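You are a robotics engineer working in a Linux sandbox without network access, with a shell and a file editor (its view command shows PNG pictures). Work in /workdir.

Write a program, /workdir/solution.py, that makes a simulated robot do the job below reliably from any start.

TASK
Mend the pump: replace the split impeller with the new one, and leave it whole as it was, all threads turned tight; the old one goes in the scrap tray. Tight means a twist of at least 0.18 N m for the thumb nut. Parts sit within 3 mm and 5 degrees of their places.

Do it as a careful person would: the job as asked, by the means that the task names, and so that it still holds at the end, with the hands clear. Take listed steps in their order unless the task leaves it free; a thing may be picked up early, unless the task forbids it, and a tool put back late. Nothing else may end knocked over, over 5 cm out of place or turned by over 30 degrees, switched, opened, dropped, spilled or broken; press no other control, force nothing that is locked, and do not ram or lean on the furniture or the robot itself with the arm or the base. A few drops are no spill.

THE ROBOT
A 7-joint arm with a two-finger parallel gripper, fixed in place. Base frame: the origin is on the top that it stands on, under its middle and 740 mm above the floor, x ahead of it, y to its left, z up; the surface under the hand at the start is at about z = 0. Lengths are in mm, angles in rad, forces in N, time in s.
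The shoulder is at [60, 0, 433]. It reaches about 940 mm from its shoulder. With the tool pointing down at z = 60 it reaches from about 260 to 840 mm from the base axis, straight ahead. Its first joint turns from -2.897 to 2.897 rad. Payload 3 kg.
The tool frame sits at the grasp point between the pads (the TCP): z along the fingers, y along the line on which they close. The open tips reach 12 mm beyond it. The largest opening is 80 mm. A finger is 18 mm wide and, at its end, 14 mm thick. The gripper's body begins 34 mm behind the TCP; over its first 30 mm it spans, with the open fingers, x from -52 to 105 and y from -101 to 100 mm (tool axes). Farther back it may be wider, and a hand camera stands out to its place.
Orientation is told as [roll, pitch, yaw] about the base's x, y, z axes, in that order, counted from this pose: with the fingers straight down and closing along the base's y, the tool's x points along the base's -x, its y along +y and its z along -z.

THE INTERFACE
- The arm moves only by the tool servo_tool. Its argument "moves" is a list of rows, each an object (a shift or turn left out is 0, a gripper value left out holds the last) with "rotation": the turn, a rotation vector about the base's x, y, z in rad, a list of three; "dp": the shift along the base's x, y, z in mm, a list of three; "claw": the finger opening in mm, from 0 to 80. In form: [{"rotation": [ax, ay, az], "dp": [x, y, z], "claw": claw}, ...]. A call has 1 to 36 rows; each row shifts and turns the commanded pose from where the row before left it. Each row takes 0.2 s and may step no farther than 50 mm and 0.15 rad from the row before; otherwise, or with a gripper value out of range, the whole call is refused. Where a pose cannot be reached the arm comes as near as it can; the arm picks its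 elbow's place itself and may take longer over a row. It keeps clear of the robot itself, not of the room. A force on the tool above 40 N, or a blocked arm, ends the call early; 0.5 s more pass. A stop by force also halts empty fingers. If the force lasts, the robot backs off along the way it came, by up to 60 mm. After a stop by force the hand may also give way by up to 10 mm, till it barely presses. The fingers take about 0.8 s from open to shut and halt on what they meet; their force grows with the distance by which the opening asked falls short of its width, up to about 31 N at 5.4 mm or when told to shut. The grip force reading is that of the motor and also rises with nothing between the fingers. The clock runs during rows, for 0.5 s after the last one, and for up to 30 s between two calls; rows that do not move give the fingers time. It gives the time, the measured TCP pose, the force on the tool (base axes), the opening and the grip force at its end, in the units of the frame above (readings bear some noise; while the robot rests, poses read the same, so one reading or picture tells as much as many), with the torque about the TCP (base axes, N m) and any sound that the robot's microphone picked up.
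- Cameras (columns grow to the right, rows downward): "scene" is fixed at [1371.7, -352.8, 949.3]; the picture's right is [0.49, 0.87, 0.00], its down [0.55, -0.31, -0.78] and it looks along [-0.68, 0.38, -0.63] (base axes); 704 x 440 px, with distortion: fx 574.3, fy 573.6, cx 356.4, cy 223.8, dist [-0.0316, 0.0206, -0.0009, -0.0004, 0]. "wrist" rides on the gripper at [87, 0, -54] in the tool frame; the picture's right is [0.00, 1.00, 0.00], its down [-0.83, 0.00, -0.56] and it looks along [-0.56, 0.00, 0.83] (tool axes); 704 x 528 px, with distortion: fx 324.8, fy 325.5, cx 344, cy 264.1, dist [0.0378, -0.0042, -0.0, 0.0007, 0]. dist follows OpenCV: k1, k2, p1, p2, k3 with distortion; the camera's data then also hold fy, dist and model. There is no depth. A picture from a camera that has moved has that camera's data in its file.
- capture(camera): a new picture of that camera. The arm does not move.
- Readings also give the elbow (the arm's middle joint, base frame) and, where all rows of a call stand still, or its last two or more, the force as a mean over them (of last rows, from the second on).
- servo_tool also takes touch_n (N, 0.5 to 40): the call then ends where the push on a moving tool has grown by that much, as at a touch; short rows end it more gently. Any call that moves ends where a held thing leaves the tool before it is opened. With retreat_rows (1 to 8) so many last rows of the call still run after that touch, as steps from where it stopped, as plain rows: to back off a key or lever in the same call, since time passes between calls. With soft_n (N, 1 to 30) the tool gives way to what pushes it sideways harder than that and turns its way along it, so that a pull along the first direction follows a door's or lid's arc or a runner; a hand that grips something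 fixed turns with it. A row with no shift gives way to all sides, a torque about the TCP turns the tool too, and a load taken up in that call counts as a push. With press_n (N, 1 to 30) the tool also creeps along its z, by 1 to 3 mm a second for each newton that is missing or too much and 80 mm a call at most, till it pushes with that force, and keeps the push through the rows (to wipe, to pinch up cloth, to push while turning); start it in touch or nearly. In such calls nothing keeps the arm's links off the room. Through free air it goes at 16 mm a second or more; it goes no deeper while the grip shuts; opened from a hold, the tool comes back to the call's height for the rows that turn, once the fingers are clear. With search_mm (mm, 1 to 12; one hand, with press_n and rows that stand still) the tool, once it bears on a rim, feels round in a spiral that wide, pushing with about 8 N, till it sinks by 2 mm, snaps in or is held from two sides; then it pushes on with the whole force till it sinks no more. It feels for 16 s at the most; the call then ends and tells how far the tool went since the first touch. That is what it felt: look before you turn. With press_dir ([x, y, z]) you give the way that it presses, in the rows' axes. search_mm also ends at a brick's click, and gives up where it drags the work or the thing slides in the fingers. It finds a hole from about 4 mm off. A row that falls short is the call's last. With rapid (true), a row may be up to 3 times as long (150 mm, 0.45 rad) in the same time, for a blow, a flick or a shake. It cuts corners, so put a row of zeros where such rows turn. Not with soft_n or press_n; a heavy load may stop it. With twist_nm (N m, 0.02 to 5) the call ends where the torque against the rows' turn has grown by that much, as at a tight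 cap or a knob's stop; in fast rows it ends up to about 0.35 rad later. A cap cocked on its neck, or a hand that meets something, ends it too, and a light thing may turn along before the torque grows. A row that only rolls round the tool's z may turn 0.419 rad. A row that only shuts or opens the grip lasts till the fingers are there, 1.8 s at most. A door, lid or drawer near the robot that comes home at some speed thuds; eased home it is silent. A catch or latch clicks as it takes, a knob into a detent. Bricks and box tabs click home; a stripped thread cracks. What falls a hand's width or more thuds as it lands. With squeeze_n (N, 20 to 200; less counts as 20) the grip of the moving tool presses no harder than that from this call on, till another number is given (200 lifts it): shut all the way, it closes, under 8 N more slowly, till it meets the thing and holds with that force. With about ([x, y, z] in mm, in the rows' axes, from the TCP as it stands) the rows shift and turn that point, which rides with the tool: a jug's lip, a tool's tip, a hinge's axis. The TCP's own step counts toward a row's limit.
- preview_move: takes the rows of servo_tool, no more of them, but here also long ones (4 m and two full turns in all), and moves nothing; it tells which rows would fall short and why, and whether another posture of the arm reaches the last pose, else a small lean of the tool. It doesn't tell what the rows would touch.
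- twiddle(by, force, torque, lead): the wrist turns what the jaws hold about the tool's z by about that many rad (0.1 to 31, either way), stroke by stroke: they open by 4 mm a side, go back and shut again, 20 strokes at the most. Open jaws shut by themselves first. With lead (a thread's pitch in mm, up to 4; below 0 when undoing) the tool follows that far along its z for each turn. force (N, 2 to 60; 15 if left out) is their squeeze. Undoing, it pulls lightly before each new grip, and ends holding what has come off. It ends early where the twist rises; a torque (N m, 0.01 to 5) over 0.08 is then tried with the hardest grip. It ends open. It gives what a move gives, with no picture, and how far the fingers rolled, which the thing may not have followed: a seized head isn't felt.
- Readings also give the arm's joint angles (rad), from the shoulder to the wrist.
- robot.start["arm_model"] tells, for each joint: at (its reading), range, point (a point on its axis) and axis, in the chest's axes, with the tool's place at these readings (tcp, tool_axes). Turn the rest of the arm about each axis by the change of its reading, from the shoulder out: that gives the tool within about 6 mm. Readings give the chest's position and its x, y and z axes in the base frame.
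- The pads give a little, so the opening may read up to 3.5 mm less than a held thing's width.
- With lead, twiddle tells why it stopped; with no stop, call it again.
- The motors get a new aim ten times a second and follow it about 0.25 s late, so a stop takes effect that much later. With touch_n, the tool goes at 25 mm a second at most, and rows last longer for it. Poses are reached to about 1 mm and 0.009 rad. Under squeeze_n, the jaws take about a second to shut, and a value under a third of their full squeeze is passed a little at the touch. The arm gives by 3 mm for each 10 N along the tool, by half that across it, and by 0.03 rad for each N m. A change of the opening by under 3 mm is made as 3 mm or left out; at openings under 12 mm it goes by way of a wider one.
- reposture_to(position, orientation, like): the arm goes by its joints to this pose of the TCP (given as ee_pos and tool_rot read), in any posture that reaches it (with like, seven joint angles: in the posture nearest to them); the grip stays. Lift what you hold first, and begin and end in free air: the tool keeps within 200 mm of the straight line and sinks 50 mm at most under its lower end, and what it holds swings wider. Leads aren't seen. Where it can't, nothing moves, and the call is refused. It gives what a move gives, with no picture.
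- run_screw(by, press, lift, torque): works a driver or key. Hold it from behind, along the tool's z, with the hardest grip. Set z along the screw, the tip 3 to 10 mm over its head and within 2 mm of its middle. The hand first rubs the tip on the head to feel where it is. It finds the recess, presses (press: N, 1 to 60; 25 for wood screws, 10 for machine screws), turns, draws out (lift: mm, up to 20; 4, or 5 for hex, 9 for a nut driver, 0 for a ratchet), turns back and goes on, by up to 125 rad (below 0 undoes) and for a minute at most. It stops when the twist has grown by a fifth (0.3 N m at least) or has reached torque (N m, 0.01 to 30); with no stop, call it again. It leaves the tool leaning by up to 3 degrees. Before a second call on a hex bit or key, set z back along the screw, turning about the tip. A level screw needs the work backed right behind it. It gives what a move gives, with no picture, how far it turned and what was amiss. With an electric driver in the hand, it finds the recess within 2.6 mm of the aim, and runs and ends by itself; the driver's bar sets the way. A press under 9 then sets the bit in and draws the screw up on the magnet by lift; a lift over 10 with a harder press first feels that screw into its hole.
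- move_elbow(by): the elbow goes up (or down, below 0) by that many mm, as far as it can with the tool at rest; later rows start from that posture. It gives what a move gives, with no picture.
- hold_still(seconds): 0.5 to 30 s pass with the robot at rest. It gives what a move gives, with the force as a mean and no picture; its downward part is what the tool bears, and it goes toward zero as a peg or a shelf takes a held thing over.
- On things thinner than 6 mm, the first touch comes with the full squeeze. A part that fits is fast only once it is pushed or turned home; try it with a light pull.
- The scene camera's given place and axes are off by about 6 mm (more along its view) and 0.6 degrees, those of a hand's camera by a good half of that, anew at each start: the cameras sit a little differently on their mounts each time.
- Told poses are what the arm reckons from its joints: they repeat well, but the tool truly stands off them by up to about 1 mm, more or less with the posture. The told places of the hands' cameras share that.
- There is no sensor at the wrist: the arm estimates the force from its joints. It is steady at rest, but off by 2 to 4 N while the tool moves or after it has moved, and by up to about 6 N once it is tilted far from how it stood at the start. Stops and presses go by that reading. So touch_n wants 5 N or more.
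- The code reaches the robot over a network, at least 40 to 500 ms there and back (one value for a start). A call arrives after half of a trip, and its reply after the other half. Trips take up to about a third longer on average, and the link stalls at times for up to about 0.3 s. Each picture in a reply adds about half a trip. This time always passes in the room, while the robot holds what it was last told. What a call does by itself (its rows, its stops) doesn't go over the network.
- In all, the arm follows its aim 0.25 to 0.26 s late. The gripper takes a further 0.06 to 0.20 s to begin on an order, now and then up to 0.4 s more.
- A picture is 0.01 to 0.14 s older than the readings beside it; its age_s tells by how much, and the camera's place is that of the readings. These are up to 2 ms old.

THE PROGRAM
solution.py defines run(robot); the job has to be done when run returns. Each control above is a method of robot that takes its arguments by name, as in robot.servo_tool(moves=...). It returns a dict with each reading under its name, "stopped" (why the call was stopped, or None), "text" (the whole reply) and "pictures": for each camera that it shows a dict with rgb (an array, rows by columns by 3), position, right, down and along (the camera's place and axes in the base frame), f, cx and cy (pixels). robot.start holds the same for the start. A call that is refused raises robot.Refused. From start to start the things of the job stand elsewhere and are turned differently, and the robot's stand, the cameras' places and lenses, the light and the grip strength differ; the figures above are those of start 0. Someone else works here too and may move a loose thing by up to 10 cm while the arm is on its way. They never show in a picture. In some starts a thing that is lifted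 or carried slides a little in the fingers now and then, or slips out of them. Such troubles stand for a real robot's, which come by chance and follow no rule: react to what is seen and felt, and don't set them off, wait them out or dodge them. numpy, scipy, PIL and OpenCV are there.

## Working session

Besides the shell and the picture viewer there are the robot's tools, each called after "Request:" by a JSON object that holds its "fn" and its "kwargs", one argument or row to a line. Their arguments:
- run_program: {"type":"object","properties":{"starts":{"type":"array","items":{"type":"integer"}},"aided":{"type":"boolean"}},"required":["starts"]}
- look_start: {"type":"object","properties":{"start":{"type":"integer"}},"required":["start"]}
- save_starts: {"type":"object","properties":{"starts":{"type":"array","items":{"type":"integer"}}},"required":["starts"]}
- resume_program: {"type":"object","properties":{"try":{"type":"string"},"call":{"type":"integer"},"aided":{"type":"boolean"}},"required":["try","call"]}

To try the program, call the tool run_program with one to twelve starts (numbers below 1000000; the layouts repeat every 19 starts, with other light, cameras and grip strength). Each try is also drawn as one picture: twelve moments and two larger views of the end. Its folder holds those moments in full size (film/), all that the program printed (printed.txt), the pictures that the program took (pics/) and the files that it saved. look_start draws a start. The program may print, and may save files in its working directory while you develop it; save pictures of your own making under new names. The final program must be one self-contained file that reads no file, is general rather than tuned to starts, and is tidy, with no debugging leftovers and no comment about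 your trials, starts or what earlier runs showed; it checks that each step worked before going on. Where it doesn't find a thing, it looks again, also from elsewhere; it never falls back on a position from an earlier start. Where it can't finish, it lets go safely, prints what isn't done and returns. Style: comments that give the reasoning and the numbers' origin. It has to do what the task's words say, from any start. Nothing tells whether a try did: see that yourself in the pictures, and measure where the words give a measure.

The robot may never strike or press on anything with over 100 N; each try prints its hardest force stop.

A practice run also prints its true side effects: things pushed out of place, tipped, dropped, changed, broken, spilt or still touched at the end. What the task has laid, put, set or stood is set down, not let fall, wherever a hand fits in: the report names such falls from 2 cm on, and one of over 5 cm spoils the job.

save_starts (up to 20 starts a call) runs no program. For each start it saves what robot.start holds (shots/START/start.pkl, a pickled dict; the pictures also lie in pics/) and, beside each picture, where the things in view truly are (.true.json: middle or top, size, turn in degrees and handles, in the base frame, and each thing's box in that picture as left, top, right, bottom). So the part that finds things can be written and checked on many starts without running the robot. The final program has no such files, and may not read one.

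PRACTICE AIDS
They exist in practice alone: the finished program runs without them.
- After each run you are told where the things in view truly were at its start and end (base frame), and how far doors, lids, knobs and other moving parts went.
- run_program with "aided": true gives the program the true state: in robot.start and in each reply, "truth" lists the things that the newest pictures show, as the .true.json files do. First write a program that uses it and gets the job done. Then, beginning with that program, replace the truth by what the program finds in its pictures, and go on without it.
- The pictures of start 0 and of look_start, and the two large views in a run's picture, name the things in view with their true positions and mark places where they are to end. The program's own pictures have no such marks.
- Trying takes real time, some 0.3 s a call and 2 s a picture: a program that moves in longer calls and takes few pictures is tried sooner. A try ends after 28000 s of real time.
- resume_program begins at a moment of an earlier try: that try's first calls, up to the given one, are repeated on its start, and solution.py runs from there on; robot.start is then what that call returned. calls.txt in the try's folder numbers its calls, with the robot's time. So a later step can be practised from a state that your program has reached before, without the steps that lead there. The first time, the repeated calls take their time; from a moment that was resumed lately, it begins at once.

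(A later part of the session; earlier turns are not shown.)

```bash
cd /workdir; cat src/50_bench.py
```

```text
# --------------------------------------------------------------------------
# What is where
# --------------------------------------------------------------------------

Grasp = namedtuple('Grasp', 'pose width')  # the tool's pose in a part's frame, and the part's width there
SPARE = 17.0  # the fingers open this much wider than what they take


class Thing:
    """Something loose. It looks the same after a turn by `period` (0: by any angle)."""

    def __init__(self, name, shape, colour, period):
        self.name, self.shape, self.colour, self.period = name, shape, colour, period
        self.skin, self.corners = shape.skin(4), shape.corners()
        size = np.ptp(self.corners, axis=0)
        self.radius, self.middle = size[:2].mean() / 2, np.array([0, 0, size[2] / 2])
        self.pose, self.lost = None, True  # while it is lost, the pose tells where to start looking

    def rested(self, T, place):
        """T shifted so that the thing rests on this place."""
        return shifted(T, place - np.r_[apply(T, self.middle)[:2], apply(T, self.corners)[:, 2].min()])

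    def lies(self, tilt=0, floor=0.0):
        """Poses in which it rests on a floor at the origin, tilted by so many degrees in any direction."""
        flat = tilt in (0, 180)
        spins = np.arange(0, max(self.period, 1e-3), (12 if flat else 30) * DEG)
        return [self.rested(upright(yaw=yaw * DEG) @ pose(turn=(0, tilt * DEG, 0)) @ upright(yaw=spin), (0, 0, floor))
                for spin in spins for yaw in ([0] if flat else range(0, 360, 20))]


class Part(Thing):
    """A part of the pump. `seat` is its place in the pump's frame, and `entry` how far above that it comes
    off its studs or shaft. It is taken by its `head`, or by its `foot` when it lies upside down: each is
    the TCP's height on it and its width there. `ways` are the hand's usual yaws on it, in degrees."""

    def __init__(self, name, shape, colour, period, seat, entry, head, foot, ways=range(0, 360, 30)):
        super().__init__(name, shape, colour, period)
        self.seat, self.entry, self.head, self.foot, self.ways = seat, entry, head, foot, ways

    def grasps(self, pitch=0.0, turns=(0,), backs=(0,)):
        """Grasps with the hand pitched to either side about the line between its pads,
        turned off the usual ways by `turns` and drawn back by `backs`."""
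        height, width = self.foot
        if pitch < 100 * DEG:  # the tips' lowest corner stays as high as in a straight grasp
            height, width = self.head[0] + 9.5 * np.sin(pitch) - 12 * (1 - np.cos(pitch)), self.head[1]
        return [Grasp(upright(z=height, yaw=(way + turn) * DEG) @ FINGERS_DOWN @ pose(turn=(0, side, 0))
                      @ upright(z=-back), width)
                for way in self.ways for turn in turns for side in {pitch, -pitch} for back in backs]

    def allows(self, grasp):
        """Whether the hand can shut there without meeting the rest of the part."""
        hand = fingers(grasp.width) + fingers(grasp.width + SPARE) + PALM
        return hand.distance(apply(inverse(grasp.pose), self.skin)).min() > 0.2


class Bench:
    """The robot's picture of the table, and the looking and moving that keep it true."""

    def __init__(self, robot):
        self.robot, self.arm = robot, Arm(robot)
        self.mount, self.wood = np.eye(4), None  # the hand camera's seat, and the table's tone in it
        self.pump = self.leaflet = None
        self.bare = self.top = None  # the cells of PLAN that are free, and those on the table
        self.fixed = STAND.skin(12)  # points on all that is to stay where it is
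        self.held = self.in_hand = None
        # The fingertips reach 12 mm past the TCP. Each grip keeps them just clear of what lies below:
        # the cover's pipe (nuts), the cover's disc, the motor's top (chamber) and the vanes.
        self.nuts = [Part('thumb nut', NUT, RED, 0, stud @ upright(z=102), 12.5, (29.5, 26), (2, 17.2))
                     for stud in STUDS]
        self.cover = Part('inlet cover', COVER, CREAM, np.pi, upright(z=96), 18.5, (20, 26.5), (1, 52),
                          (15, 45, 75, 195, 225, 255))
        self.chamber = Part('pump chamber', CHAMBER, GREY, 2 * np.pi, upright(z=70), 44.5, (22, 52), (4, 52),
                            (20, 45, 200, 225))
        self.old, self.new = (Part(name, impeller(colour), colour, 60 * DEG, upright(z=73), 13.4, (26.6, 14), (1, 36))
                              for name, colour in (('split impeller', BROWN), ('new impeller', PALE)))
        self.tray = Thing('scrap tray', TRAY, DARK, np.pi)
        self.things = self.nuts + [self.cover, self.chamber, self.old, self.new, self.tray]

    # ---- what is known

    def placed(self, without=None):
        return [thing for thing in self.things if not thing.lost and thing not in (without, self.held)]

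    def load(self):
        """The held part's shape in the tool's frame."""
        return self.held.shape.at(self.in_hand) if self.held else NOTHING

    def known(self, without=None):
        """The shapes of all that is known, where it is."""
        shapes = [thing.shape.at(thing.pose) for thing in self.placed(without)] + [MOTOR.at(self.pump)]
        if self.leaflet is not None:
            shapes.append(LEAFLET.at(self.leaflet))
        if self.held is not without:
            shapes.append(self.load().at(self.arm.tool))
        return sum(shapes, NOTHING)

    def obstacles(self, without=None):
        return np.vstack([self.fixed] + [apply(thing.pose, thing.skin) for thing in self.placed(without)])

    def is_on_pump(self, thing):
        return gap(thing.pose, self.pump) < 65 and thing.pose[2, 3] > 55

    def off_seat(self, part):
        """The part's pose, told from its seat."""
        return inverse(self.pump @ part.seat) @ part.pose

    def is_home(self, part):
        """Within the 3 mm and 5 degrees asked for, less what the pictures may be off. (Too low it can only seem.)"""
        off = self.off_seat(part)
        spin = abs(wrap(yaw_of(off), part.period)) if part.period else 0
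        return np.hypot(*off[:2, 3]) < 2.3 and -3 < off[2, 3] < 2 and max(tilt_of(off), spin) < 4 * DEG

    def is_in_tray(self, thing):
        x, y, z = apply(inverse(self.tray.pose) @ thing.pose, thing.middle)
        return abs(x) < 52 and abs(y) < 37 and z < 28

    # ---- getting about

    def travel(self, goal):
        """Go up, across and down to the goal, no higher than leaves 8 mm of extra room all the way, even if
        the load slides down by 7 mm. Across, hand and load stay above anything loose (a cotton reel is 56 mm
        tall), wherever it has been moved to. A load goes at 100 mm/s: should it slip out, it lands near by."""
        start, points, load = self.arm.tool, self.obstacles(), self.load() + self.load().at(upright(z=7))
        routes = []
        for height in np.arange(min(max(start[2, 3], goal[2, 3], 100), 400), 420, 20):
            a, b = raised(start, height - start[2, 3]), raised(goal, height - goal[2, 3])
            room = min(clearance(T, self.arm.opening, points, load) for T in [a] + between(a, b))
            routes.append((room, between(start, a), between(a, b), between(b, goal)))
            if room > 8:
                break
        room, *legs = max(routes, key=lambda route: route[0])
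        if room < 0:
            raise Trouble('there is no free way for the hand')
        self.arm.follow(*legs, stride=20 if self.held else 40)

    def look(self, hiding=NOTHING):
        """A picture of the hand's camera. Until its seat is known, the fingers may show 2.5 mm off."""
        picture = self.robot.capture(camera='wrist')['pictures']['wrist']
        hand = fingers(self.arm.opening, 2.5 if self.pump is None else 1.5) + hiding
        view = View(picture, hand.at(self.arm.tool), self.mount, self.wood)
        if self.wood is not None:
            self.wood = view.wood
        return view

    def look_round(self, radius, direction, height):
        """Four pictures, a quarter turn of the hand apart; from higher up if the hand has no room to turn."""
        twists, points, radius = [-1.55, 0.0, 1.57, 3.1], self.obstacles(), np.clip(radius, 325, 720)
        if twist_of(self.arm.tool) > TWIST_MIDDLE:
            twists.reverse()
        while height < HIGH and any(clearance(tool_at(radius, direction, height, twist), self.arm.opening, points,
                                              self.load()) < 10 for twist in np.arange(0, 6.3, 0.3)):
            height += 20
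        views = []
        for twist in twists:
            self.travel(tool_at(radius, direction, height, twist))
            views.append(self.look(self.load()))
        return views

    # ---- the first look over the table

    def survey(self):
        """Find the pump, settle the camera's seat on it, and map the table."""
        arm, pictures = self.arm, self.robot.start['pictures']
        first = [View(pictures['scene']), View(pictures['wrist'], fingers(arm.opening, 2.5).at(arm.tool))]
        hints = [bearing(T) for score, T in pump_guesses(first)[:1] if score > 0.35]
        for radius, direction in hints + [(600, a) for a in (0.3, 1.1, 1.9, -0.5, -1.3)]:
            # Off the pump's axis, so that these views and the near ones don't all turn about one line.
            views = self.look_round(radius + (70 if radius < 470 else -70), direction, HIGH)
            if any(score > 0.35 and self.calibrate([guess], views, (10, 10, 8, 8, 6, 6, 4, 4, 3, 2))
                   for score, guess in pump_guesses(views)[:4]):
                break
        else:
            raise Trouble('the pump was not found')
        self.wood = np.median([view.wood for view in views], axis=0)
        views += self.look_round(*bearing(self.pump), 215)
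        # Only the outlet and the arrow tell the pump's front from its back.
        if not self.calibrate([self.pump, self.pump @ upright(yaw=np.pi)], views, (6, 6, 4, 3, 2, 1.5)):
            raise Trouble('the pump does not look as it should')
        for part in self.nuts + [self.cover, self.chamber, self.old]:
            part.pose, part.lost = self.pump @ part.seat, False
        newest = views
        for station in self.stations() + [None]:
            self.bare, self.top = bare_table(views)
            if self.leaflet is None:
                self.leaflet = find_leaflet(views, self.bare, self.top)
            missing = [thing for thing in (self.tray, self.new) if thing.lost and not self.spot(thing, newest)]
            if not missing:
                break
            if station is None:
                raise Trouble(f'the {missing[0].name} was not found')
            newest = self.look_round(*station)
            views = views + newest
        self.fixed = np.vstack([self.fixed, clutter(views, self.known() + STAND + ARM_FOOT), MOTOR.at(self.pump).skin(4)]
                               + ([] if self.leaflet is None else [LEAFLET.at(self.leaflet).skin(7)]))

    def stations(self):
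        """Places from which, taken together, the hand sees all of the table that it can reach."""
        return [(620, np.clip(bearing(self.pump)[1] + a, -2.4, 2.4), HIGH) for a in (0, -0.55, 0.55, -1.1, 1.1)]

    def calibrate(self, guesses, views, reaches):
        """Fit the whole pump and the camera's seat together. The seat is said to be off by some 3 mm
        (more along the view) and 0.3 degrees. False if too few of the pump's edges are there."""
        fits = [fit(WHOLE_PUMP, T, (6, 6, 0.7, 0.002, 0.002, 0.08), views, reaches=reaches,
                    mount_spread=(2, 2, 4, 0.005, 0.005, 0.005)) for T in guesses]
        T, found, mount = max(fits, key=lambda item: item[1])
        if found > 0.55:
            self.pump, self.mount = T, self.mount @ mount
            for view in views:
                view.camera = view.camera @ mount
        return found > 0.55

    # ---- finding things again

    def guesses(self, thing, views, known, fallen):
        """Likely poses of a thing, each with the spread of its fit. What has fallen may lie any way up
        (leaning on an edge, on its side, on its rim and head, on its head), on the pump too."""
        tall = Shape([solid for solid in known.solids if solid.colour not in (BLUE, DARK)])  # all but plate and tray
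        standing = outline_guesses(thing, thing.lies(), 0.7, self.top, views, known, tall)
        guesses = [(score, T, (4, 4, 0.7, 0.01, 0.01, 0.15)) for score, T in standing[:6]]
        if not fallen:
            return guesses
        alike = Shape([solid for solid in known.solids if solid.colour in (thing.colour, PALE)])
        over_pump = np.linalg.norm(PLAN - self.pump[:3, 3], axis=2) < 55
        floors = [(3, 4, self.top, tall), (thing.seat[2, 3], 12, over_pump, alike), (STUD_TIP, 12, over_pump, alike)]
        for floor, spread, area, blind in floors:
            for tilt in (0, 25, 80, 140, 180):
                found = outline_guesses(thing, thing.lies(tilt, floor), spread, area, views, known, blind)
                guesses += [(score, T, (4, 4, spread, 0.15, 0.15, 0.15)) for score, T in found[:3]]
        guesses = sorted(guesses, key=lambda item: -item[0])[:24]
        return guesses + [(0.7, raised(self.pump @ thing.seat @ upright(yaw=spin), lift), (3, 3, 5, 0.1, 0.1, 0.15))
                          for lift in np.arange(0, thing.entry + 1, 6)
                          for spin in (np.arange(3) * 20 * DEG if 0 < thing.period < 2 else [0])]

    def spot(self, thing, views, fallen=False):
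        """Search these views for a thing. A guess is rated by its outline, its edges and its colour together."""
        known, merit, best = self.known(thing), 0.0, None
        for score, T, spread in self.guesses(thing, views, known, fallen):
            T, found, _ = fit(thing.shape, T, spread, views, known, (8, 6, 4, 3, 2, 1.5), pose(apply(T, thing.middle)))
            rating = found ** 2 * np.sqrt(score * colour_match(thing.shape.at(T), views, known))
            if rating > merit:
                merit, best = rating, T
        if merit < 0.2:  # the thing itself rates 0.3 and more, look-alikes less than 0.2
            return False
        if thing.pose is not None and thing.period:  # of the poses that look alike, keep the nearest to the last
            off = yaw_of(inverse(thing.pose) @ best)
            best = best @ upright(yaw=wrap(off, thing.period) - off)
        thing.pose, thing.lost = levelled(best) if tilt_of(best) < 3 * DEG else best, False
        return True

    def search(self, thing):
        """Look for a lost thing round the place where it was last, then from higher up, then all over the
        table. Other things near it are looked over as well: one of them may have been moved or hit."""
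        near = bearing(thing.pose)
        for station in [(*near, 180), (*near, HIGH)] + self.stations():
            views = self.look_round(*station)
            if self.spot(thing, views, fallen=thing is not self.tray):
                for other in self.placed(thing):
                    if gap(other.pose, self.arm.tool) < 200 and other.pose[2, 3] < 20:
                        self.sight(other, views)
                return
        raise Trouble(f'the {thing.name} cannot be found')

    def match(self, thing, views, guesses, spread, axes=None):
        """Fit a thing from each guess till one fits well. Returns the best pose, or None.
        Little is asked of its colour, because a near view may show mostly sheen."""
        others, best = self.known(thing), (0.0, None)
        for guess in guesses:
            T, found, _ = fit(thing.shape, guess, spread, views, others, (10, 7, 5, 3, 2, 1.5), axes)
            if thing in (self.old, self.new):  # the fit may have caught the wrong side of a vane, 6 degrees off
                T, found, _ = max((fit(thing.shape, T @ upright(yaw=spin * DEG), spread, views, others, (3, 2, 1.5), axes)
                                   for spin in (0, -6, 6)), key=lambda item: item[1])
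            if found > best[0] and colour_match(thing.shape.at(T), views, others) > 0.08:
                best = found, T
            if best[0] > 0.62:
                break
        return best[1] if best[0] > 0.42 else None

    def refit_pump(self, views):
        """The arm's told pose is off by up to 1 mm, and differently in each posture. So the pump is placed
        anew in each near picture, along with what sits on it."""
        riders = [thing for thing in self.placed() if self.is_on_pump(thing)]
        shape = sum((thing.shape.at(inverse(self.pump) @ thing.pose) for thing in riders), MOTOR)
        T, found, _ = fit(shape, self.pump, (1, 1, 0.4, 0.001, 0.001, 0.008), views,
                          self.load().at(self.arm.tool), (5, 4, 3, 2, 1.5))
        if found > 0.4:
            for thing in riders:
                thing.pose = levelled(T) @ inverse(self.pump) @ thing.pose
            self.pump = levelled(T)

    def sight(self, thing, views):
        """Update the pose of a thing that ought to be in these near views. False if it isn't there."""
        if self.is_on_pump(thing):
            self.refit_pump(views)
            if self.is_home(thing):
                return True
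        standing = tilt_of(thing.pose) < 3 * DEG
        spread = (3, 3, 0.2, 1e-3, 1e-3, 0.1) if standing else (3, 3, 0.5, 0.05, 0.05, 0.1)
        guesses = [shifted(thing.pose, (x, y, 0)) for x, y in ((0, 0), (4, 0), (-4, 0), (0, 4), (0, -4))]
        T = self.match(thing, views, guesses, spread, pose(apply(thing.pose, thing.middle)))
        if T is not None:
            thing.pose = levelled(T) if standing else T
        return T is not None or self.spot(thing, views)

    def sight_held(self, view):
        """Update the held part's pose in the hand. It stays midway between the pads, but may have slid along
        them, spun, or swung about the line between them. A swing under 3 degrees is within the fit's error."""
        tool, part = self.arm.tool, self.held
        changes = [((0, 0, 0), 0, 0), ((0, 0, 5), 0, 0), ((4, 0, 0), 0, 0), ((-4, 0, 0), 0, 0), ((0, 0, 10), 0, 0),
                   *(((0, 0, 2), swing, 0) for swing in (0.17, -0.17, 0.35, -0.35)),
                   *(((0, 0, 2), 0, spin) for spin in (0.2, -0.2, 0.4, -0.4) if part.period)]
        guesses = [tool @ pose(shift, (0, swing, 0)) @ self.in_hand @ upright(yaw=spin) for shift, swing, spin in changes]
        T = self.match(part, [view], guesses, (2, 0.7, 3, 0.002, 0.05, 0.05), tool)
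        if T is None:
            raise Trouble(f'the {part.name} cannot be made out in the hand')
        swing = turn_of(inverse(tool) @ T @ inverse(self.in_hand))[1]
        if abs(swing) < 3 * DEG:
            T, _, _ = fit(part.shape, tool @ pose(turn=(0, -swing, 0)) @ inverse(tool) @ T,
                          (0.5, 0.5, 1, 1e-3, 1e-3, 0.02), [view], self.known(part), (4, 3, 2, 1.5), tool)
        self.in_hand = inverse(tool) @ T
```

```bash
cd /workdir; sed -n 1,400p src/60_job.py
```

```text
# --------------------------------------------------------------------------
# Handling the parts
# --------------------------------------------------------------------------

HOVER = 45.0  # from so high above its grip, the hand sees a whole part ahead of the fingers
CRAMPED = -5.0  # the least clearance() that is taken where there is no better
TIGHT = 0.2  # N m: the 0.18 asked for, and the error of the idle reading


class Hands(Bench):
    """Taking, carrying and putting down. Each step raises Trouble if it did not work."""

    def __init__(self, robot):
        super().__init__(robot)
        self.width = 26.0  # of the part that is being handled, where the fingers take it

    # ---- choosing poses

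    def room_at(self, tool, width, points):
        """The room for the open hand to go down to this pose; far below zero if the arm can't reach it."""
        room = 12.0 if within_reach(tool) else -100.0
        for up in (0, HOVER / 2):
            if room > CRAMPED:
                room = min(room, clearance(raised(tool, up), width + SPARE, points))
        return room

    def roomiest(self, groups, points, allowed=lambda choice: True):
        """`groups` are lists of (choice, tool pose, width), the most wanted list first. Returns the best choice
        of the first list in which the hand has its room; failing that, the least cramped of all; or None."""
        twist, cramped = twist_of(self.arm.tool), []
        for group in groups:
            rated = [(self.room_at(tool, width, points), choice, tool) for choice, tool, width in group]
            rated = [option for option in rated if option[0] > CRAMPED and allowed(option[1])]
            for room, choice, tool in sorted(rated, key=lambda o: abs(twist_of(o[2]) - twist) - o[0])[:8]:
                if room > 0 and self.arm.can_reach(tool):
                    return choice
            cramped += [option for option in rated if option[0] <= 0]
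        cramped.sort(key=lambda option: -option[0])
        return next((choice for _, choice, tool in cramped[:8] if self.arm.can_reach(tool)), None)

    def choose_grasp(self, part, goals):
        """A straight grasp that also suits one of the poses that the part is to go to, if there is one. Else
        the hand is pitched as little as gets it to the part, which may stand in a corner or have fallen over."""
        points, tilt = self.obstacles(part), tilt_of(part.pose)

        def lists():
            for wanted in (4, 0):
                yield [grasp for grasp in part.grasps()
                       if any(self.room_at(goal @ grasp.pose, grasp.width, points) > wanted for goal in goals)]
            yield part.grasps()
            for pitch in np.arange(0, 181, 5) * DEG:
                if abs(pitch - tilt) < 55 * DEG:
                    yield part.grasps(pitch, range(-15, 15, 5), (0, 3, 6) if tilt > 45 * DEG else (0,))

        groups = ([(grasp, part.pose @ grasp.pose, grasp.width) for grasp in grasps] for grasps in lists())
        grasp = self.roomiest(groups, points, part.allows)
        if grasp is None:
            raise Trouble(f'there is no room to take the {part.name}')
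        return grasp

    def choose_goal(self, lists):
        """Of these lists of poses for the held part, the pose that suits the hand best, or None."""
        groups = ([(goal, goal @ inverse(self.in_hand), self.width) for goal in goals] for goals in lists)
        return self.roomiest(groups, self.obstacles())

    def choose_place(self, part, places):
        """A pose for the held part on one of these places: upright if the hand can manage, else as nearly so as
        it can. Let go like that, the part either rocks onto its foot or falls over and is easier to right."""
        def tilted(angle):
            return inverse(self.in_hand) @ pose(turn=(0, angle, 0)) @ self.in_hand

        goal = self.choose_goal([part.rested(upright(yaw=yaw * DEG) @ tilted(side * DEG), place)
                                 for yaw in range(0, 360, 20) for side in {angle, -angle}]
                                for angle in range(0, 130, 5) for place in places)
        if goal is None:
            raise Trouble(f'there is no room to put the {part.name} down')
        return goal

    def free_spots(self):
        """Places to set a part aside, best first: near the pump, in easy reach, well clear of all
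        else, and so far from the table's edge and the leaflet that the hand can turn freely there."""
        taken = ~self.bare
        for thing in self.placed():
            cells = np.rint((apply(thing.pose, thing.skin)[:, 1::-1] - PLAN[0, 0, :2]) / CELL).astype(int)
            taken[tuple(cells.clip(0, len(PLAN) - 1).T)] = True
        room = ndimage.distance_transform_edt(~taken) * CELL
        inside = ndimage.distance_transform_edt(self.top) * CELL
        radius = np.linalg.norm(PLAN[..., :2] - SHOULDER[:2], axis=2)
        cost = (np.linalg.norm(PLAN - self.pump[:3, 3], axis=2) + 6 * np.maximum(85 - room, 0)
                + 2 * np.maximum(150 - inside, 0) + 2 * np.maximum(radius - 620, 0))
        if self.leaflet is not None:
            cost += 2 * np.maximum(150 - LEAFLET.at(self.leaflet).distance(PLAN), 0)
        cost[(room < 60) | (radius < 330) | (radius > 720)] = np.inf  # the chamber's ears reach 49 mm out
        spots = []
        while len(spots) < 5 and np.isfinite(cost.min()):
            spots.append(PLAN[np.unravel_index(cost.argmin(), cost.shape)])
            cost[np.linalg.norm(PLAN - spots[-1], axis=2) < 70] = np.inf
        return spots

    # ---- taking

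    def holds(self):
        """The pads give, so the opening reads up to 3.5 mm less than the part is wide."""
        return -4.5 < self.arm.opening - self.width < 2.5

    def check_grip(self, part):
        if not self.holds():
            raise Trouble(f'the {part.name} is not between the fingers')

    def reach(self, part, choose):
        """Bring the open fingers round the part, in the grasp that choose() gives. The part is looked at from
        above and again between the fingers, because someone may have moved it meanwhile."""
        arm = self.arm
        for _ in range(4):
            before, (grasp, self.width) = part.pose, choose()
            arm.grip(self.width + SPARE)
            self.travel(raised(part.pose @ grasp, HOVER))
            if not self.sight(part, [self.look()]):
                break
            if gap(before, part.pose) > 6:
                continue
            arm.trim(kept_out(raised(part.pose @ grasp, HOVER - 15)))
            before = part.pose
            if arm.feel(part.pose @ grasp, stride=4) > 3 or not self.sight(part, [self.look()]) or gap(before, part.pose) > 4:
                break
            return arm.trim(part.pose @ grasp)
        raise Trouble(f'the fingers did not get round the {part.name}')

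    def pick(self, part, goals):
        """Take a part and lift it, feeling for a snag till it is off its studs or shaft."""
        arm = self.arm
        self.reach(part, lambda: self.choose_grasp(part, goals))
        arm.grip(0)
        self.check_grip(part)
        rise = max(part.entry + 6 - self.off_seat(part)[2, 3], 10) if self.is_on_pump(part) else 10
        self.held, self.in_hand = part, inverse(arm.tool) @ part.pose
        if arm.feel(raised(arm.tool, rise), stride=4, touch=16) > 4 and self.holds():
            self.let_go(part)
            raise Trouble(f'the {part.name} does not come up')
        self.check_grip(part)

    # ---- putting down

    def carry(self, part, goal, above):
        """Bring the held part over the goal, and see how it now sits in the hand."""
        self.travel(raised(goal, above) @ inverse(self.in_hand))
        self.check_grip(part)
        view = self.look()
        self.sight_held(view)
        return view

    def let_go(self, part):
        """Take the push off the part, open, rise, and look at it."""
        arm = self.arm
        part.pose, self.held = arm.tool @ self.in_hand, None
        arm.run([{'dp': [0, 0, 1.0]}, {'claw': self.width + SPARE}])
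        arm.rise(HOVER)
        return [self.look()]

    def set_down(self, part, place):
        """Lower the held part onto the place below it, 1.5 mm farther than it should take, so that it can't drop."""
        arm, goal = self.arm, self.choose_place(part, [place])
        tool = goal @ inverse(self.in_hand)
        arm.follow(between(arm.tool, raised(tool, arm.tool[2, 3] - tool[2, 3])), [raised(tool, 14)], stride=20)
        arm.feel(raised(tool, -1.5))
        self.check_grip(part)
        views = self.let_go(part)
        if tilt_of(goal) < 20 * DEG:
            part.pose = part.rested(levelled(goal), place)
        if not self.sight(part, views):
            raise Trouble(f'the {part.name} is not where it was put')
        return views

    def place_under(self, part, goal):
        return np.r_[apply(goal, part.middle)[:2], apply(goal, part.corners)[:, 2].min()]

    def is_clear(self, place, radius, colour, view):
        """Whether the floor round a place shows nothing but its own colour, but for specks of 200 mm^2 in all."""
        cells = PLAN[np.linalg.norm(PLAN[..., :2] - place[:2], axis=2) < radius] + (0, 0, place[2])
        return (looks_of(colour, cells, [view], self.load().at(self.arm.tool)) < 0.1).sum() * CELL ** 2 < 200

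    def park(self, part):
        """Set the held part down on a free spot, having seen that nothing has been moved onto it."""
        for _ in range(4):
            goal = self.choose_place(part, self.free_spots())
            place = self.place_under(part, goal)
            if self.is_clear(place, 50, WOOD, self.carry(part, goal, 70)):
                return self.set_down(part, place)
            self.bare[np.linalg.norm(PLAN - place, axis=2) < 50] = False
        raise Trouble(f'there is no free place for the {part.name}')

    def scrap(self, part):
        """Set the held part down in the tray, as near to its middle as the arm reaches."""
        tray = self.tray
        for _ in range(4):
            if tray.lost:
                self.search(tray)
            before = tray.pose
            # These keep an impeller 10 mm off the tray's walls.
            places = [(x, y, TRAY_FLOOR) for x in (0, -15, 15, -30, 30) for y in (0, -15, 15)]
            goal = self.choose_place(part, apply(before, sorted(places, key=np.linalg.norm)))
            view, place = self.carry(part, goal, 70), self.place_under(part, goal)
            tray.lost = not self.sight(tray, [view]) or not self.is_clear(place, 25, DARK, view)
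            if not tray.lost and gap(before, tray.pose) < 6:
                if not (self.sight(tray, self.set_down(part, place)) and self.is_in_tray(part)):
                    tray.lost = True
                    raise Trouble(f'the {part.name} is not in the tray')
                return
        raise Trouble('the tray is not where it was seen')

    # ---- fitting

    def seats(self, part):
        """Where a part may sit. An impeller has six like ways; all else goes back just as it was."""
        return [self.pump @ part.seat @ upright(yaw=k * part.period) for k in range(6 if part is self.new else 1)]

    def offer(self, part, seat):
        """Line the held part up just over its studs or shaft; `seat` is in the pump's frame. Part and
        pump are seen in one picture, so what is wrong with the camera's place drops out."""
        arm = self.arm
        view = self.carry(part, self.pump @ seat, part.entry + 12)
        for _ in range(4):
            self.refit_pump([view])
            goal = raised(self.pump @ seat, part.entry + 4) @ inverse(self.in_hand)
            if lean_of(goal) > 6 * DEG:
                raise Trouble(f'the {part.name} has swung in the fingers')
            far = gap(goal, arm.tool) > 1.5 or np.linalg.norm(turn_of(goal @ inverse(arm.tool))) > 0.025
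            arm.trim(goal)
            if not far:
                break
            view = self.look()
            self.sight_held(view)

    def check_home(self, part, seat, views):
        """See that a part which has been let go sits on its seat."""
        part.pose = self.pump @ seat
        self.refit_pump(views)
        guesses = [raised(self.pump @ seat, lift) for lift in (0, 4, 8)]
        T = self.match(part, views, guesses, (0.3, 0.3, 2, 0.005, 0.005, 0.05))
        if T is not None:
            part.pose = T
        if T is None or not self.is_home(part):
            raise Trouble(f'the {part.name} is not on its seat')

    def seat(self, part, seat):
        """Lower the held part over its studs or shaft. If it catches, lift it and line it up anew."""
        arm = self.arm
        for _ in range(3):
            self.offer(part, seat)
            short = arm.feel(raised(self.pump @ seat, -1.5) @ inverse(self.in_hand), touch=14)
            self.check_grip(part)
            if short < 4.5:
                return self.check_home(part, seat, self.let_go(part))
            arm.feel(raised(self.pump @ seat, part.entry + 7) @ inverse(self.in_hand), stride=4, touch=16)
        raise Trouble(f'the {part.name} does not go home')

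    # ---- threads

    def hand_at_nut(self, nut, lift, twist):
        """The tool on the nut's stud, with the nut `lift` above its seat."""
        seat = self.pump @ nut.seat
        return tool_at(*bearing(seat), seat[2, 3] + lift + nut.head[0], twist)

    def swing(self, nut):
        """The two twists between which the hand swings at this nut: half a turn, or less if room is short."""
        points, twists = self.obstacles(nut), TWIST_MIDDLE + np.arange(-11, 12) * 0.2
        rooms = np.array([self.room_at(self.hand_at_nut(nut, 0, twist), nut.head[1], points) for twist in twists])
        for steps in (16, 12, 8, 5):
            k = max(range(len(twists) - steps),
                    key=lambda k: rooms[k:k + steps + 1].min() - 0.1 * abs(twists[k] + 0.1 * steps - TWIST_MIDDLE))
            if rooms[k:k + steps + 1].min() > CRAMPED:
                return twists[k], twists[k + steps]
        raise Trouble('there is no room to turn the thumb nut')

    def reach_nut(self, nut, twist):
        """Bring the open fingers round a nut on its stud. Returns how far it is above its seat."""
        lift = max(self.off_seat(nut)[2, 3], 0)
        self.reach(nut, lambda: Grasp(inverse(nut.pose) @ self.hand_at_nut(nut, lift, twist), nut.head[1]))
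        return lift

    def stroke(self, nut, lift, start, end):
        """Open, swing to `start`, take hold and turn to `end`, following the thread. Returns the nut's new lift."""
        arm, travel, height = self.arm, (end - start) * LEAD, np.clip(lift, 0, THREAD)
        twist = twist_of(arm.tool)
        if abs(start - twist) > 0.1:
            arm.roll(start - twist, first=[{'claw': self.width + SPARE}])
        arm.roll(end - start, travel, rows_along([arm.tool, self.hand_at_nut(nut, height, start)]) + [{'claw': 0}])
        self.check_grip(nut)
        nut.pose = raised(self.pump @ nut.seat, np.clip(lift + travel, 0, THREAD))
        return lift + travel

    def unscrew(self, nut):
        """Turn the nut off its stud and lift it. A light pull shows whether it is free."""
        arm, (start, end) = self.arm, self.swing(nut)
        lift = self.reach_nut(nut, start)
        while lift < 3 * THREAD:
            lift = self.stroke(nut, lift, start, end)
            if lift > THREAD + 0.2 * PITCH:
                before = arm.tool
                if arm.feel(raised(before, 6), stride=2) < 2:
                    self.held, self.in_hand = nut, inverse(self.hand_at_nut(nut, THREAD, end)) @ nut.pose
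                    arm.feel(raised(arm.tool, 8), stride=4, touch=16)
                    return self.check_grip(nut)
                arm.feel(before)  # back down before the fingers open, in case it was free after all
        raise Trouble('the thumb nut does not come off')

    def screw_on(self, nut):
        """Start the held nut on its stud, turning it about its own axis under a light push, and tighten it."""
        arm, (end, start) = self.arm, self.swing(nut)
        yaw = yaw_of(inverse(self.pump @ nut.seat) @ self.hand_at_nut(nut, 0, start) @ self.in_hand)
        seat = nut.seat @ upright(yaw=yaw)
        self.offer(nut, seat)
        arm.feel(raised(self.pump @ seat, THREAD - 2) @ inverse(self.in_hand), stride=2)
        self.check_grip(nut)
        axis = apply(arm.tool @ self.in_hand, (0, 0, nut.head[0])) - arm.tool[:3, 3]
        arm.roll(end - twist_of(arm.tool), step=0.14, press_n=7, about=list(axis))
        self.check_grip(nut)
        nut.pose, self.held = arm.tool @ self.in_hand, None
        self.tighten(nut, THREAD + (end - start) * LEAD)

    def tighten(self, nut, lift):
        """Run the nut between the fingers down from `lift` above its seat, and turn it tight.

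        Near the seat it goes in steps of 0.15 rad, with a torque reading after each. One reading scatters
        by 0.1 N m, so the mean of the last eight has to pass TIGHT; a loose nut stays five sigma short of that.
        The nut is then tighter still, as the torque rises till the pads slip on the knob, at about 0.4 N m,
        which spares the thread. (A stop by twist_nm would let the hand spring back and undo the nut a little.)"""
        arm, (end, start) = self.arm, self.swing(nut)
        arm.grip(self.width + SPARE)
        arm.trim(self.hand_at_nut(nut, lift, twist_of(arm.tool)))
        idle, torques, step = arm.idle_torque(), [], 0.15
        while lift > (start - end) * LEAD:
            lift = self.stroke(nut, lift, start, end)
        lift = self.stroke(nut, lift, start, start - step)
        while len(torques) < 8 or np.mean(torques[-8:]) < TIGHT:
            if lift < -3 * PITCH:
                raise Trouble('the thumb nut does not get tight')
            if twist_of(arm.tool) < end + step:
                lift = self.stroke(nut, lift, start, start - step)
            arm.roll(-step)
            lift -= step * LEAD
            torques.append(arm.torque - idle)
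        self.check_grip(nut)
        arm.grip(self.width + SPARE)
        arm.rise(HOVER)
        self.check_home(nut, nut.seat, [self.look()])


# --------------------------------------------------------------------------
# The job
# --------------------------------------------------------------------------

class Job(Hands):
    """Each step starts from how things stand, so after a mishap it can simply be tried again."""

    def take(self, part, goals=()):
        if self.held is part:
            return
        off = self.off_seat(part)
        if part in self.nuts and np.hypot(*off[:2, 3]) < 3 and abs(off[2, 3]) < THREAD + 1:
            self.unscrew(part)
        else:
            self.pick(part, goals)

    def take_off(self, part):
        if self.held is part or self.is_on_pump(part):
            self.take(part)
            self.park(part)

    def throw_out(self, part):
        """One that has slipped and fallen into the tray stays there."""
        if self.held is part or not self.is_in_tray(part):
            self.take(part)
            self.scrap(part)

    def put_on(self, part):
        """A part that could only be had with the hand pitched is first set down where there is room to take it straight."""
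        if self.held is not part and self.is_home(part):
            if part in self.nuts:
                self.tighten(part, self.reach_nut(part, self.swing(part)[1]))
            return
        for _ in range(4):
            self.take(part, [] if part in self.nuts else self.seats(part))
            if lean_of(self.in_hand) < 5 * DEG:
                if part in self.nuts:
                    return self.screw_on(part)
                goal = self.choose_goal([self.seats(part)])
                if goal is not None:
                    return self.seat(part, inverse(self.pump) @ goal)
            self.park(part)
        raise Trouble(f'the {part.name} cannot be held so that it fits')

    def back_off(self, part):
        """After a mishap: get clear. Unless the part is still in the hand, it has to be looked for."""
        arm = self.arm
        if self.held and not self.holds():
            part.pose, self.held = arm.tool @ self.in_hand, None
        if not self.held:
```

```bash
cd /workdir; sed -n '401,$p' src/60_job.py; cat src/90_dev.py; cat dev/state.py dev/tr.sh dev/mkresume.py build.sh
```

```text
            part.lost = True
            arm.grip(max(arm.opening, self.width + SPARE))
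        arm.feel(kept_out(raised(arm.tool, np.clip(180 - arm.tool[2, 3], 1, 70))), stride=5, touch=20)

    def persist(self, step, part):
        for tries_left in reversed(range(8)):
            try:
                if part.lost:
                    self.search(part)
                return step(part)
            except Trouble:
                self.back_off(part)
                if not tries_left:
                    raise

    def inspect(self):
        """A last look at the pump, from all round."""
        views = self.look_round(*bearing(self.pump), 215)
        for part in [self.chamber, self.cover] + self.nuts:
            self.check_home(part, part.seat, views)

    def leave(self):
        """Put down what is still held, and take the hand well clear."""
        try:
            if self.held:
                self.park(self.held)
        finally:
            self.arm.rise(max(300 - self.arm.tool[2, 3], 0))

    def mend(self):
        """The steps of the leaflet, in its order."""
        steps = ([('find the pump, the new impeller and the tray', self.survey)]
                 + [(f'take off the {part.name}', self.persist, self.take_off, part)
                    for part in self.nuts + [self.cover, self.chamber]]
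                 + [('put the split impeller in the tray', self.persist, self.throw_out, self.old)]
                 + [(f'fit the {part.name}', self.persist, self.put_on, part)
                    for part in [self.new, self.chamber, self.cover] + self.nuts]
                 + [('see that the pump is whole', self.inspect)])
        for k, (_, step, *arguments) in enumerate(steps):
            try:
                step(*arguments)
            except Trouble as trouble:
                print(f'Stopped, because {trouble}. Not done:', '; '.join(name for name, *_ in steps[k:]))
                return
        print('The pump is mended.')


def run(robot):
    job = Job(robot)
    job.mend()
    try:
        job.leave()
    except Trouble as trouble:
        print(f'Not done: put down the last part, because {trouble}')


# ======================= DEVELOPMENT LOGGING ONLY =======================
import pickle, time, traceback, functools
_L = open('log.txt', 'w'); _S = dict(depth=0, n=0, truth=[], job=None, calls=0, time=0)
np.set_printoptions(precision=2, suppress=True, linewidth=250)
def _log(*a): print('  ' * _S['depth'] + ' '.join(str(x) for x in a), file=_L, flush=True)
def _p(T): return 'None' if T is None else f"{T[:3,3].round(1)} yaw {yaw_of(T)/DEG:.1f} tilt {tilt_of(T)/DEG:.1f}"
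def _short(a):
    if isinstance(a, Thing): return a.name
    if isinstance(a, Grasp): return f'{_p(a.pose)} w {a.width}'
    if isinstance(a, np.ndarray) and a.shape == (4, 4): return _p(a)
    if isinstance(a, (float, np.floating)): return f'{a:.2f}'
    if isinstance(a, (list, tuple)): return '(' + ','.join(_short(x) for x in a[:3]) + ')' if len(a) < 4 else f'[{len(a)}]'
    if isinstance(a, (int, str, bool, np.bool_, type(None))): return str(a)
    return '.'
def _trace(cls, name, quiet=False):
    f = getattr(cls, name)
    @functools.wraps(f)
    def g(self, *a, **k):
        if not quiet: _log(f'{name}({", ".join(_short(x) for x in a)}) call {_S["calls"]} t {_S["time"]}')
        _S['depth'] += 1
        try: r = f(self, *a, **k)
        except Trouble as e:
            if not getattr(e, 'told', 0): _log('!! TROUBLE', e); e.told = 1; print('!', name, str(e)[:75])
            raise
        finally: _S['depth'] -= 1
        if quiet: _log(f'{name}({", ".join(_short(x) for x in a[:1])}) ->', _short(r))
        return r
    setattr(cls, name, g)
for _n in 'survey search reach pick carry let_go set_down park scrap offer check_home seat unscrew screw_on tighten take_off throw_out put_on back_off inspect leave'.split(): _trace(Job, _n)
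for _n in 'stroke match choose_goal choose_grasp swing calibrate is_clear'.split(): _trace(Job, _n, True)
_fit = fit
def fit(shape, guess, spread, views, *a, **k):
    r = _fit(shape, guess, spread, views, *a, **k)
    if not _S.get('finding'): _log(f'~fit {r[1]:.2f} moved {(r[0]-guess)[:3,3].round(1)} {(turn_of(r[0]@inverse(guess))/DEG).round(1)}')
    return r
_spot = Bench.spot
def _spot2(self, thing, views, fallen=False):
    _S['finding'] = 1; t = time.process_time(); r = _spot(self, thing, views, fallen); _S['finding'] = 0
    _log(f'SPOT {thing.name} views {len(views)} fallen {fallen} ->', r, _p(thing.pose) if r else '', f'cpu {time.process_time()-t:.1f}',
         *[f"| T {x['centre']} yaw {x['yaw']} tilt {x.get('tilt')}" for x in _S['truth'] or [] if x['name'] == thing.name and 'centre' in x]); return r
Bench.spot = _spot2
_look = Bench.look
def _look2(self, *a):
    v = _look(self, *a); _S['n'] += 1
    pic = dict(_S['pic']); ok, png = cv2.imencode('.png', pic.pop('rgb'))
    pickle.dump(dict(pic=pic, png=png, tool=self.arm.tool, w=self.arm.opening, mount=self.mount, wood=self.wood, truth=_S['truth'], pump=self.pump, leaflet=self.leaflet,
                     things=[(t.name, t.pose, t.lost) for t in self.things], held=self.things.index(self.held) if self.held else None, in_hand=self.in_hand), open(f'v{_S["n"]:03d}.pkl', 'wb'))
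    tcp = self.arm.tool[:3, 3]
    near = sorted([t for t in _S['truth'] or [] if 'centre' in t], key=lambda t: np.linalg.norm(np.array(t['centre']) - tcp))[:1]
    _log(f'LOOK {_S["n"]} (call {_S["calls"]})', *[f"T: {t['name']} {t['centre'][:2]} z {t.get('foot_top_z')} yaw {t['yaw']} tilt {t.get('tilt')}" for t in near])
    return v
Bench.look = _look2
_held = Bench.sight_held
def _held2(self, view):
    a = self.in_hand; r = _held(self, view); b = self.in_hand
    _log('IN HAND', b[:3, 3].round(1), 'change', (b - a)[:3, 3].round(1), (turn_of(b @ inverse(a)) / DEG).round(1)); return r
Bench.sight_held = _held2
DROPS = 3
_follow = Arm.follow
_rng = np.random.default_rng()
_travel = Bench.travel
def _travel2(self, goal):
    _S['job'] = self; _S['armed'] = bool(self.held) and _S.get('drops', 0) < DROPS and _rng.random() < 0.3
    try: return _travel(self, goal)
    finally: _S['armed'] = False
def _follow2(self, *legs, stride=40.0):
    if _S.get('armed') and len(legs) == 3:
        _S['armed'] = False; _S['drops'] = _S.get('drops', 0) + 1
        poses = [self.tool] + [p for leg in legs for p in leg]; rows = rows_along(poses, stride)
        k = int(_rng.integers(1, len(rows) + 1)); self.run(rows[:k] + [STILL, STILL])
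        self.run([{'claw': self.opening + 6}]); self.run([{'claw': 0}, STILL, STILL, STILL])
        _log('TEST DROP', _S['job'].held.name, 'at', self.tool[:3, 3]); print('TEST DROP', _S['job'].held.name, self.tool[:3, 3].round())
        raise Trouble('test drop')
    return _follow(self, *legs, stride=stride)
Bench.travel, Arm.follow = _travel2, _follow2
class _Robot:
    def __init__(self, robot): self.r, self.start, self.Refused = robot, robot.start, robot.Refused
    def __getattr__(self, name):
        def f(**k):
            o = getattr(self.r, name)(**k); _S['calls'] += 1
            if name == 'capture': _S['pic'] = o['pictures'][k['camera']]; _S['truth'] = o.get('truth'); return o
            if name == 'preview_move': _log('preview', o['text'][:100].replace('\n', ' ')); return o
            _S['time'] = o['time']; rows = k.get('moves', [])
            d = sum((np.array(r.get('dp', (0, 0, 0)), float) for r in rows), np.zeros(3))
            extra = [l for l in o['text'].split('\n') if l.startswith(('out of reach', 'heard', 'stopped')) or ':' not in l or 'search' in l or 'felt' in l]
            _log(f'>{_S["calls"]}', name if name != 'servo_tool' else '', len(rows), d.round(1), {a: b for a, b in k.items() if a != 'moves'} or '', '->', o['ee_pos'], o['tool_rot'], 'w', o['grip_width'], 'F', o['contact_force'], 'Mz', o['moment'][2],
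                 'q3', o['joint angles'][2], 'q7', o['joint angles'][6], *['## ' + e[:150] for e in extra])
            return o
        return f
_run = run
def run(robot):
    t = time.process_time()
    try: _run(_Robot(robot))
    except Exception: _log(traceback.format_exc()); print(traceback.format_exc()[-600:])
    _log('cpu', time.process_time() - t)
exec(open('/workdir/dev/load.py').read())
import pickle, glob
np.set_printoptions(precision=2, suppress=True, linewidth=200)
NEW = False
def rec(run, n):
    global NEW; NEW = int(run[:3]) > 21
    return pickle.load(open(f'/workdir/runs/{run}/v{n:03d}.pkl', 'rb'))
def count(run): return len(glob.glob(f'/workdir/runs/{run}/v*.pkl'))
def view_of(d, mount=None, wood='own'):
    pic = dict(d['pic']); pic['rgb'] = cv2.imdecode(d['png'], 1)
    v = View(pic, fingers(d['w'], spare=2.5).at(d['tool']), d['mount'] if mount is None else mount, d['wood'] if isinstance(wood, str) else wood)
    v.rgb = pic['rgb']; return v
class _FakeRobot:
    start = dict(tool_rot=[0, 0, 0], ee_pos=[500, 0, 300], grip_width=80, moment=[0, 0, 0], **{'joint angles': [0] * 7})
def set_state(job, d):
    job.arm.tool, job.arm.opening, job.mount, job.wood, job.pump, job.leaflet = d['tool'], d['w'], d['mount'], d['wood'], d['pump'], d['leaflet']
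    for t, (_, p, o) in zip(job.things, d['things']): t.pose, t.lost = p, (o if d.get('v2', True) and NEW else p is None)
    job.held = None if d['held'] is None else job.things[d['held']]; job.in_hand = d['in_hand']
def job_at(run, n, survey=True):
    job = Job(_FakeRobot())
    if survey:
        first = next(k for k in range(9, 40) if rec(run, k)['things'][0][1] is not None)
        d = rec(run, first); set_state(job, d)
        views = job.views = [view_of(rec(run, k), d['mount']) for k in range(first - 8, first)]
        job.bare, job.top = bare_table(views)
        job.clutter = clutter(views, job.known() + STAND + ARM_FOOT)
        job.fixed = np.vstack([job.fixed, job.clutter, MOTOR.at(job.pump).skin(4)] + ([] if job.leaflet is None else [LEAFLET.at(job.leaflet).skin(7)]))
    set_state(job, rec(run, n)); return job
def P(T): return 'None' if T is None else f"{T[:3,3].round(1)} yaw {yaw_of(T)/DEG:.1f} tilt {tilt_of(T)/DEG:.1f}"
def draw(view, shape=None, others=NOTHING, at=None, size=90, scale=4):
    img = view.rgb; c = view.size // 2 if at is None else view.project(np.array(at, float)).astype(int)
    M = np.float32([[scale, 0, scale * (size - c[0])], [0, scale, scale * (size - c[1])]])
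    out = cv2.warpAffine(img, M, (2 * size * scale, 2 * size * scale), flags=cv2.INTER_CUBIC)
    if shape is not None:
        pts, _ = shape.curves(view.eye); pts = pts[~(shape + others + view.hand).hides(view.eye, pts)]
        for u, v in view.project(pts): cv2.circle(out, (int(round(scale * (u - c[0] + size))), int(round(scale * (v - c[1] + size)))), 1, (0, 255, 0), -1)
    return out
def save(imgs, cols=None):
    cols = cols or len(imgs); imgs = imgs + [imgs[0] * 0] * (-len(imgs) % cols)
    cv2.imwrite('/workdir/dev/m.png', np.vstack([np.hstack(imgs[k:k + cols]) for k in range(0, len(imgs), cols)])[..., ::-1])
#!/bin/bash
# tr.sh run occurrence before after
f=/workdir/runs/$1/log.txt; n=$(grep -n "TROUBLE\|TEST DROP" $f | sed -n ${2}p | cut -d: -f1); sed -n "$((n-$3)),$((n+$4))p" $f | sed 's/^ *//; s/ Mz .* q7 [-0-9.]*//' | cut -c1-${W:-190}
"""mkresume.py run n 'statements' : solution.py that restores the state of LOOK n and runs statements with job."""
import sys, zlib, base64, re
exec(open('/workdir/dev/state.py').read())
run_, n = sys.argv[1], int(sys.argv[2]); job = job_at(run_, n)
st = dict(mount=job.mount, wood=job.wood, pump=job.pump, leaflet=job.leaflet, bare=job.bare, top=job.top, fixed=job.fixed.astype(np.float32), in_hand=job.in_hand)
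st = dict(st=st, things=[(t.pose, t.lost) for t in job.things], held=job.things.index(job.held) if job.held else None)
blob = base64.b64encode(zlib.compress(pickle.dumps(st))).decode()
src = ''.join(open(f).read() for f in sorted(glob.glob('/workdir/src/*.py')))
src += f'''
import zlib, base64
def _run(robot):
    job = Job(robot); d = pickle.loads(zlib.decompress(base64.b64decode({blob!r})))
    job.__dict__.update(d['st'])
    for t, (p, l) in zip(job.things, d['things']): t.pose, t.lost = p, l
    job.held = None if d['held'] is None else job.things[d['held']]
    if job.held: job.width = job.held.head[1]
    exec({sys.argv[3]!r}, globals(), dict(job=job, arm=job.arm, robot=robot))
'''
open('/workdir/solution.py', 'w').write(src)
print(re.search(rf'LOOK {n} \(call (\d+)\)', open(f'/workdir/runs/{run_}/log.txt').read()).group(0), len(src))
#!/bin/sh
cd /workdir
if [ "$1" = final ]; then cat src/[1-8]*.py > solution.py; else cat src/*.py > solution.py; fi
python3 -m py_compile solution.py && wc -l solution.py; rm -rf __pycache__; date
```

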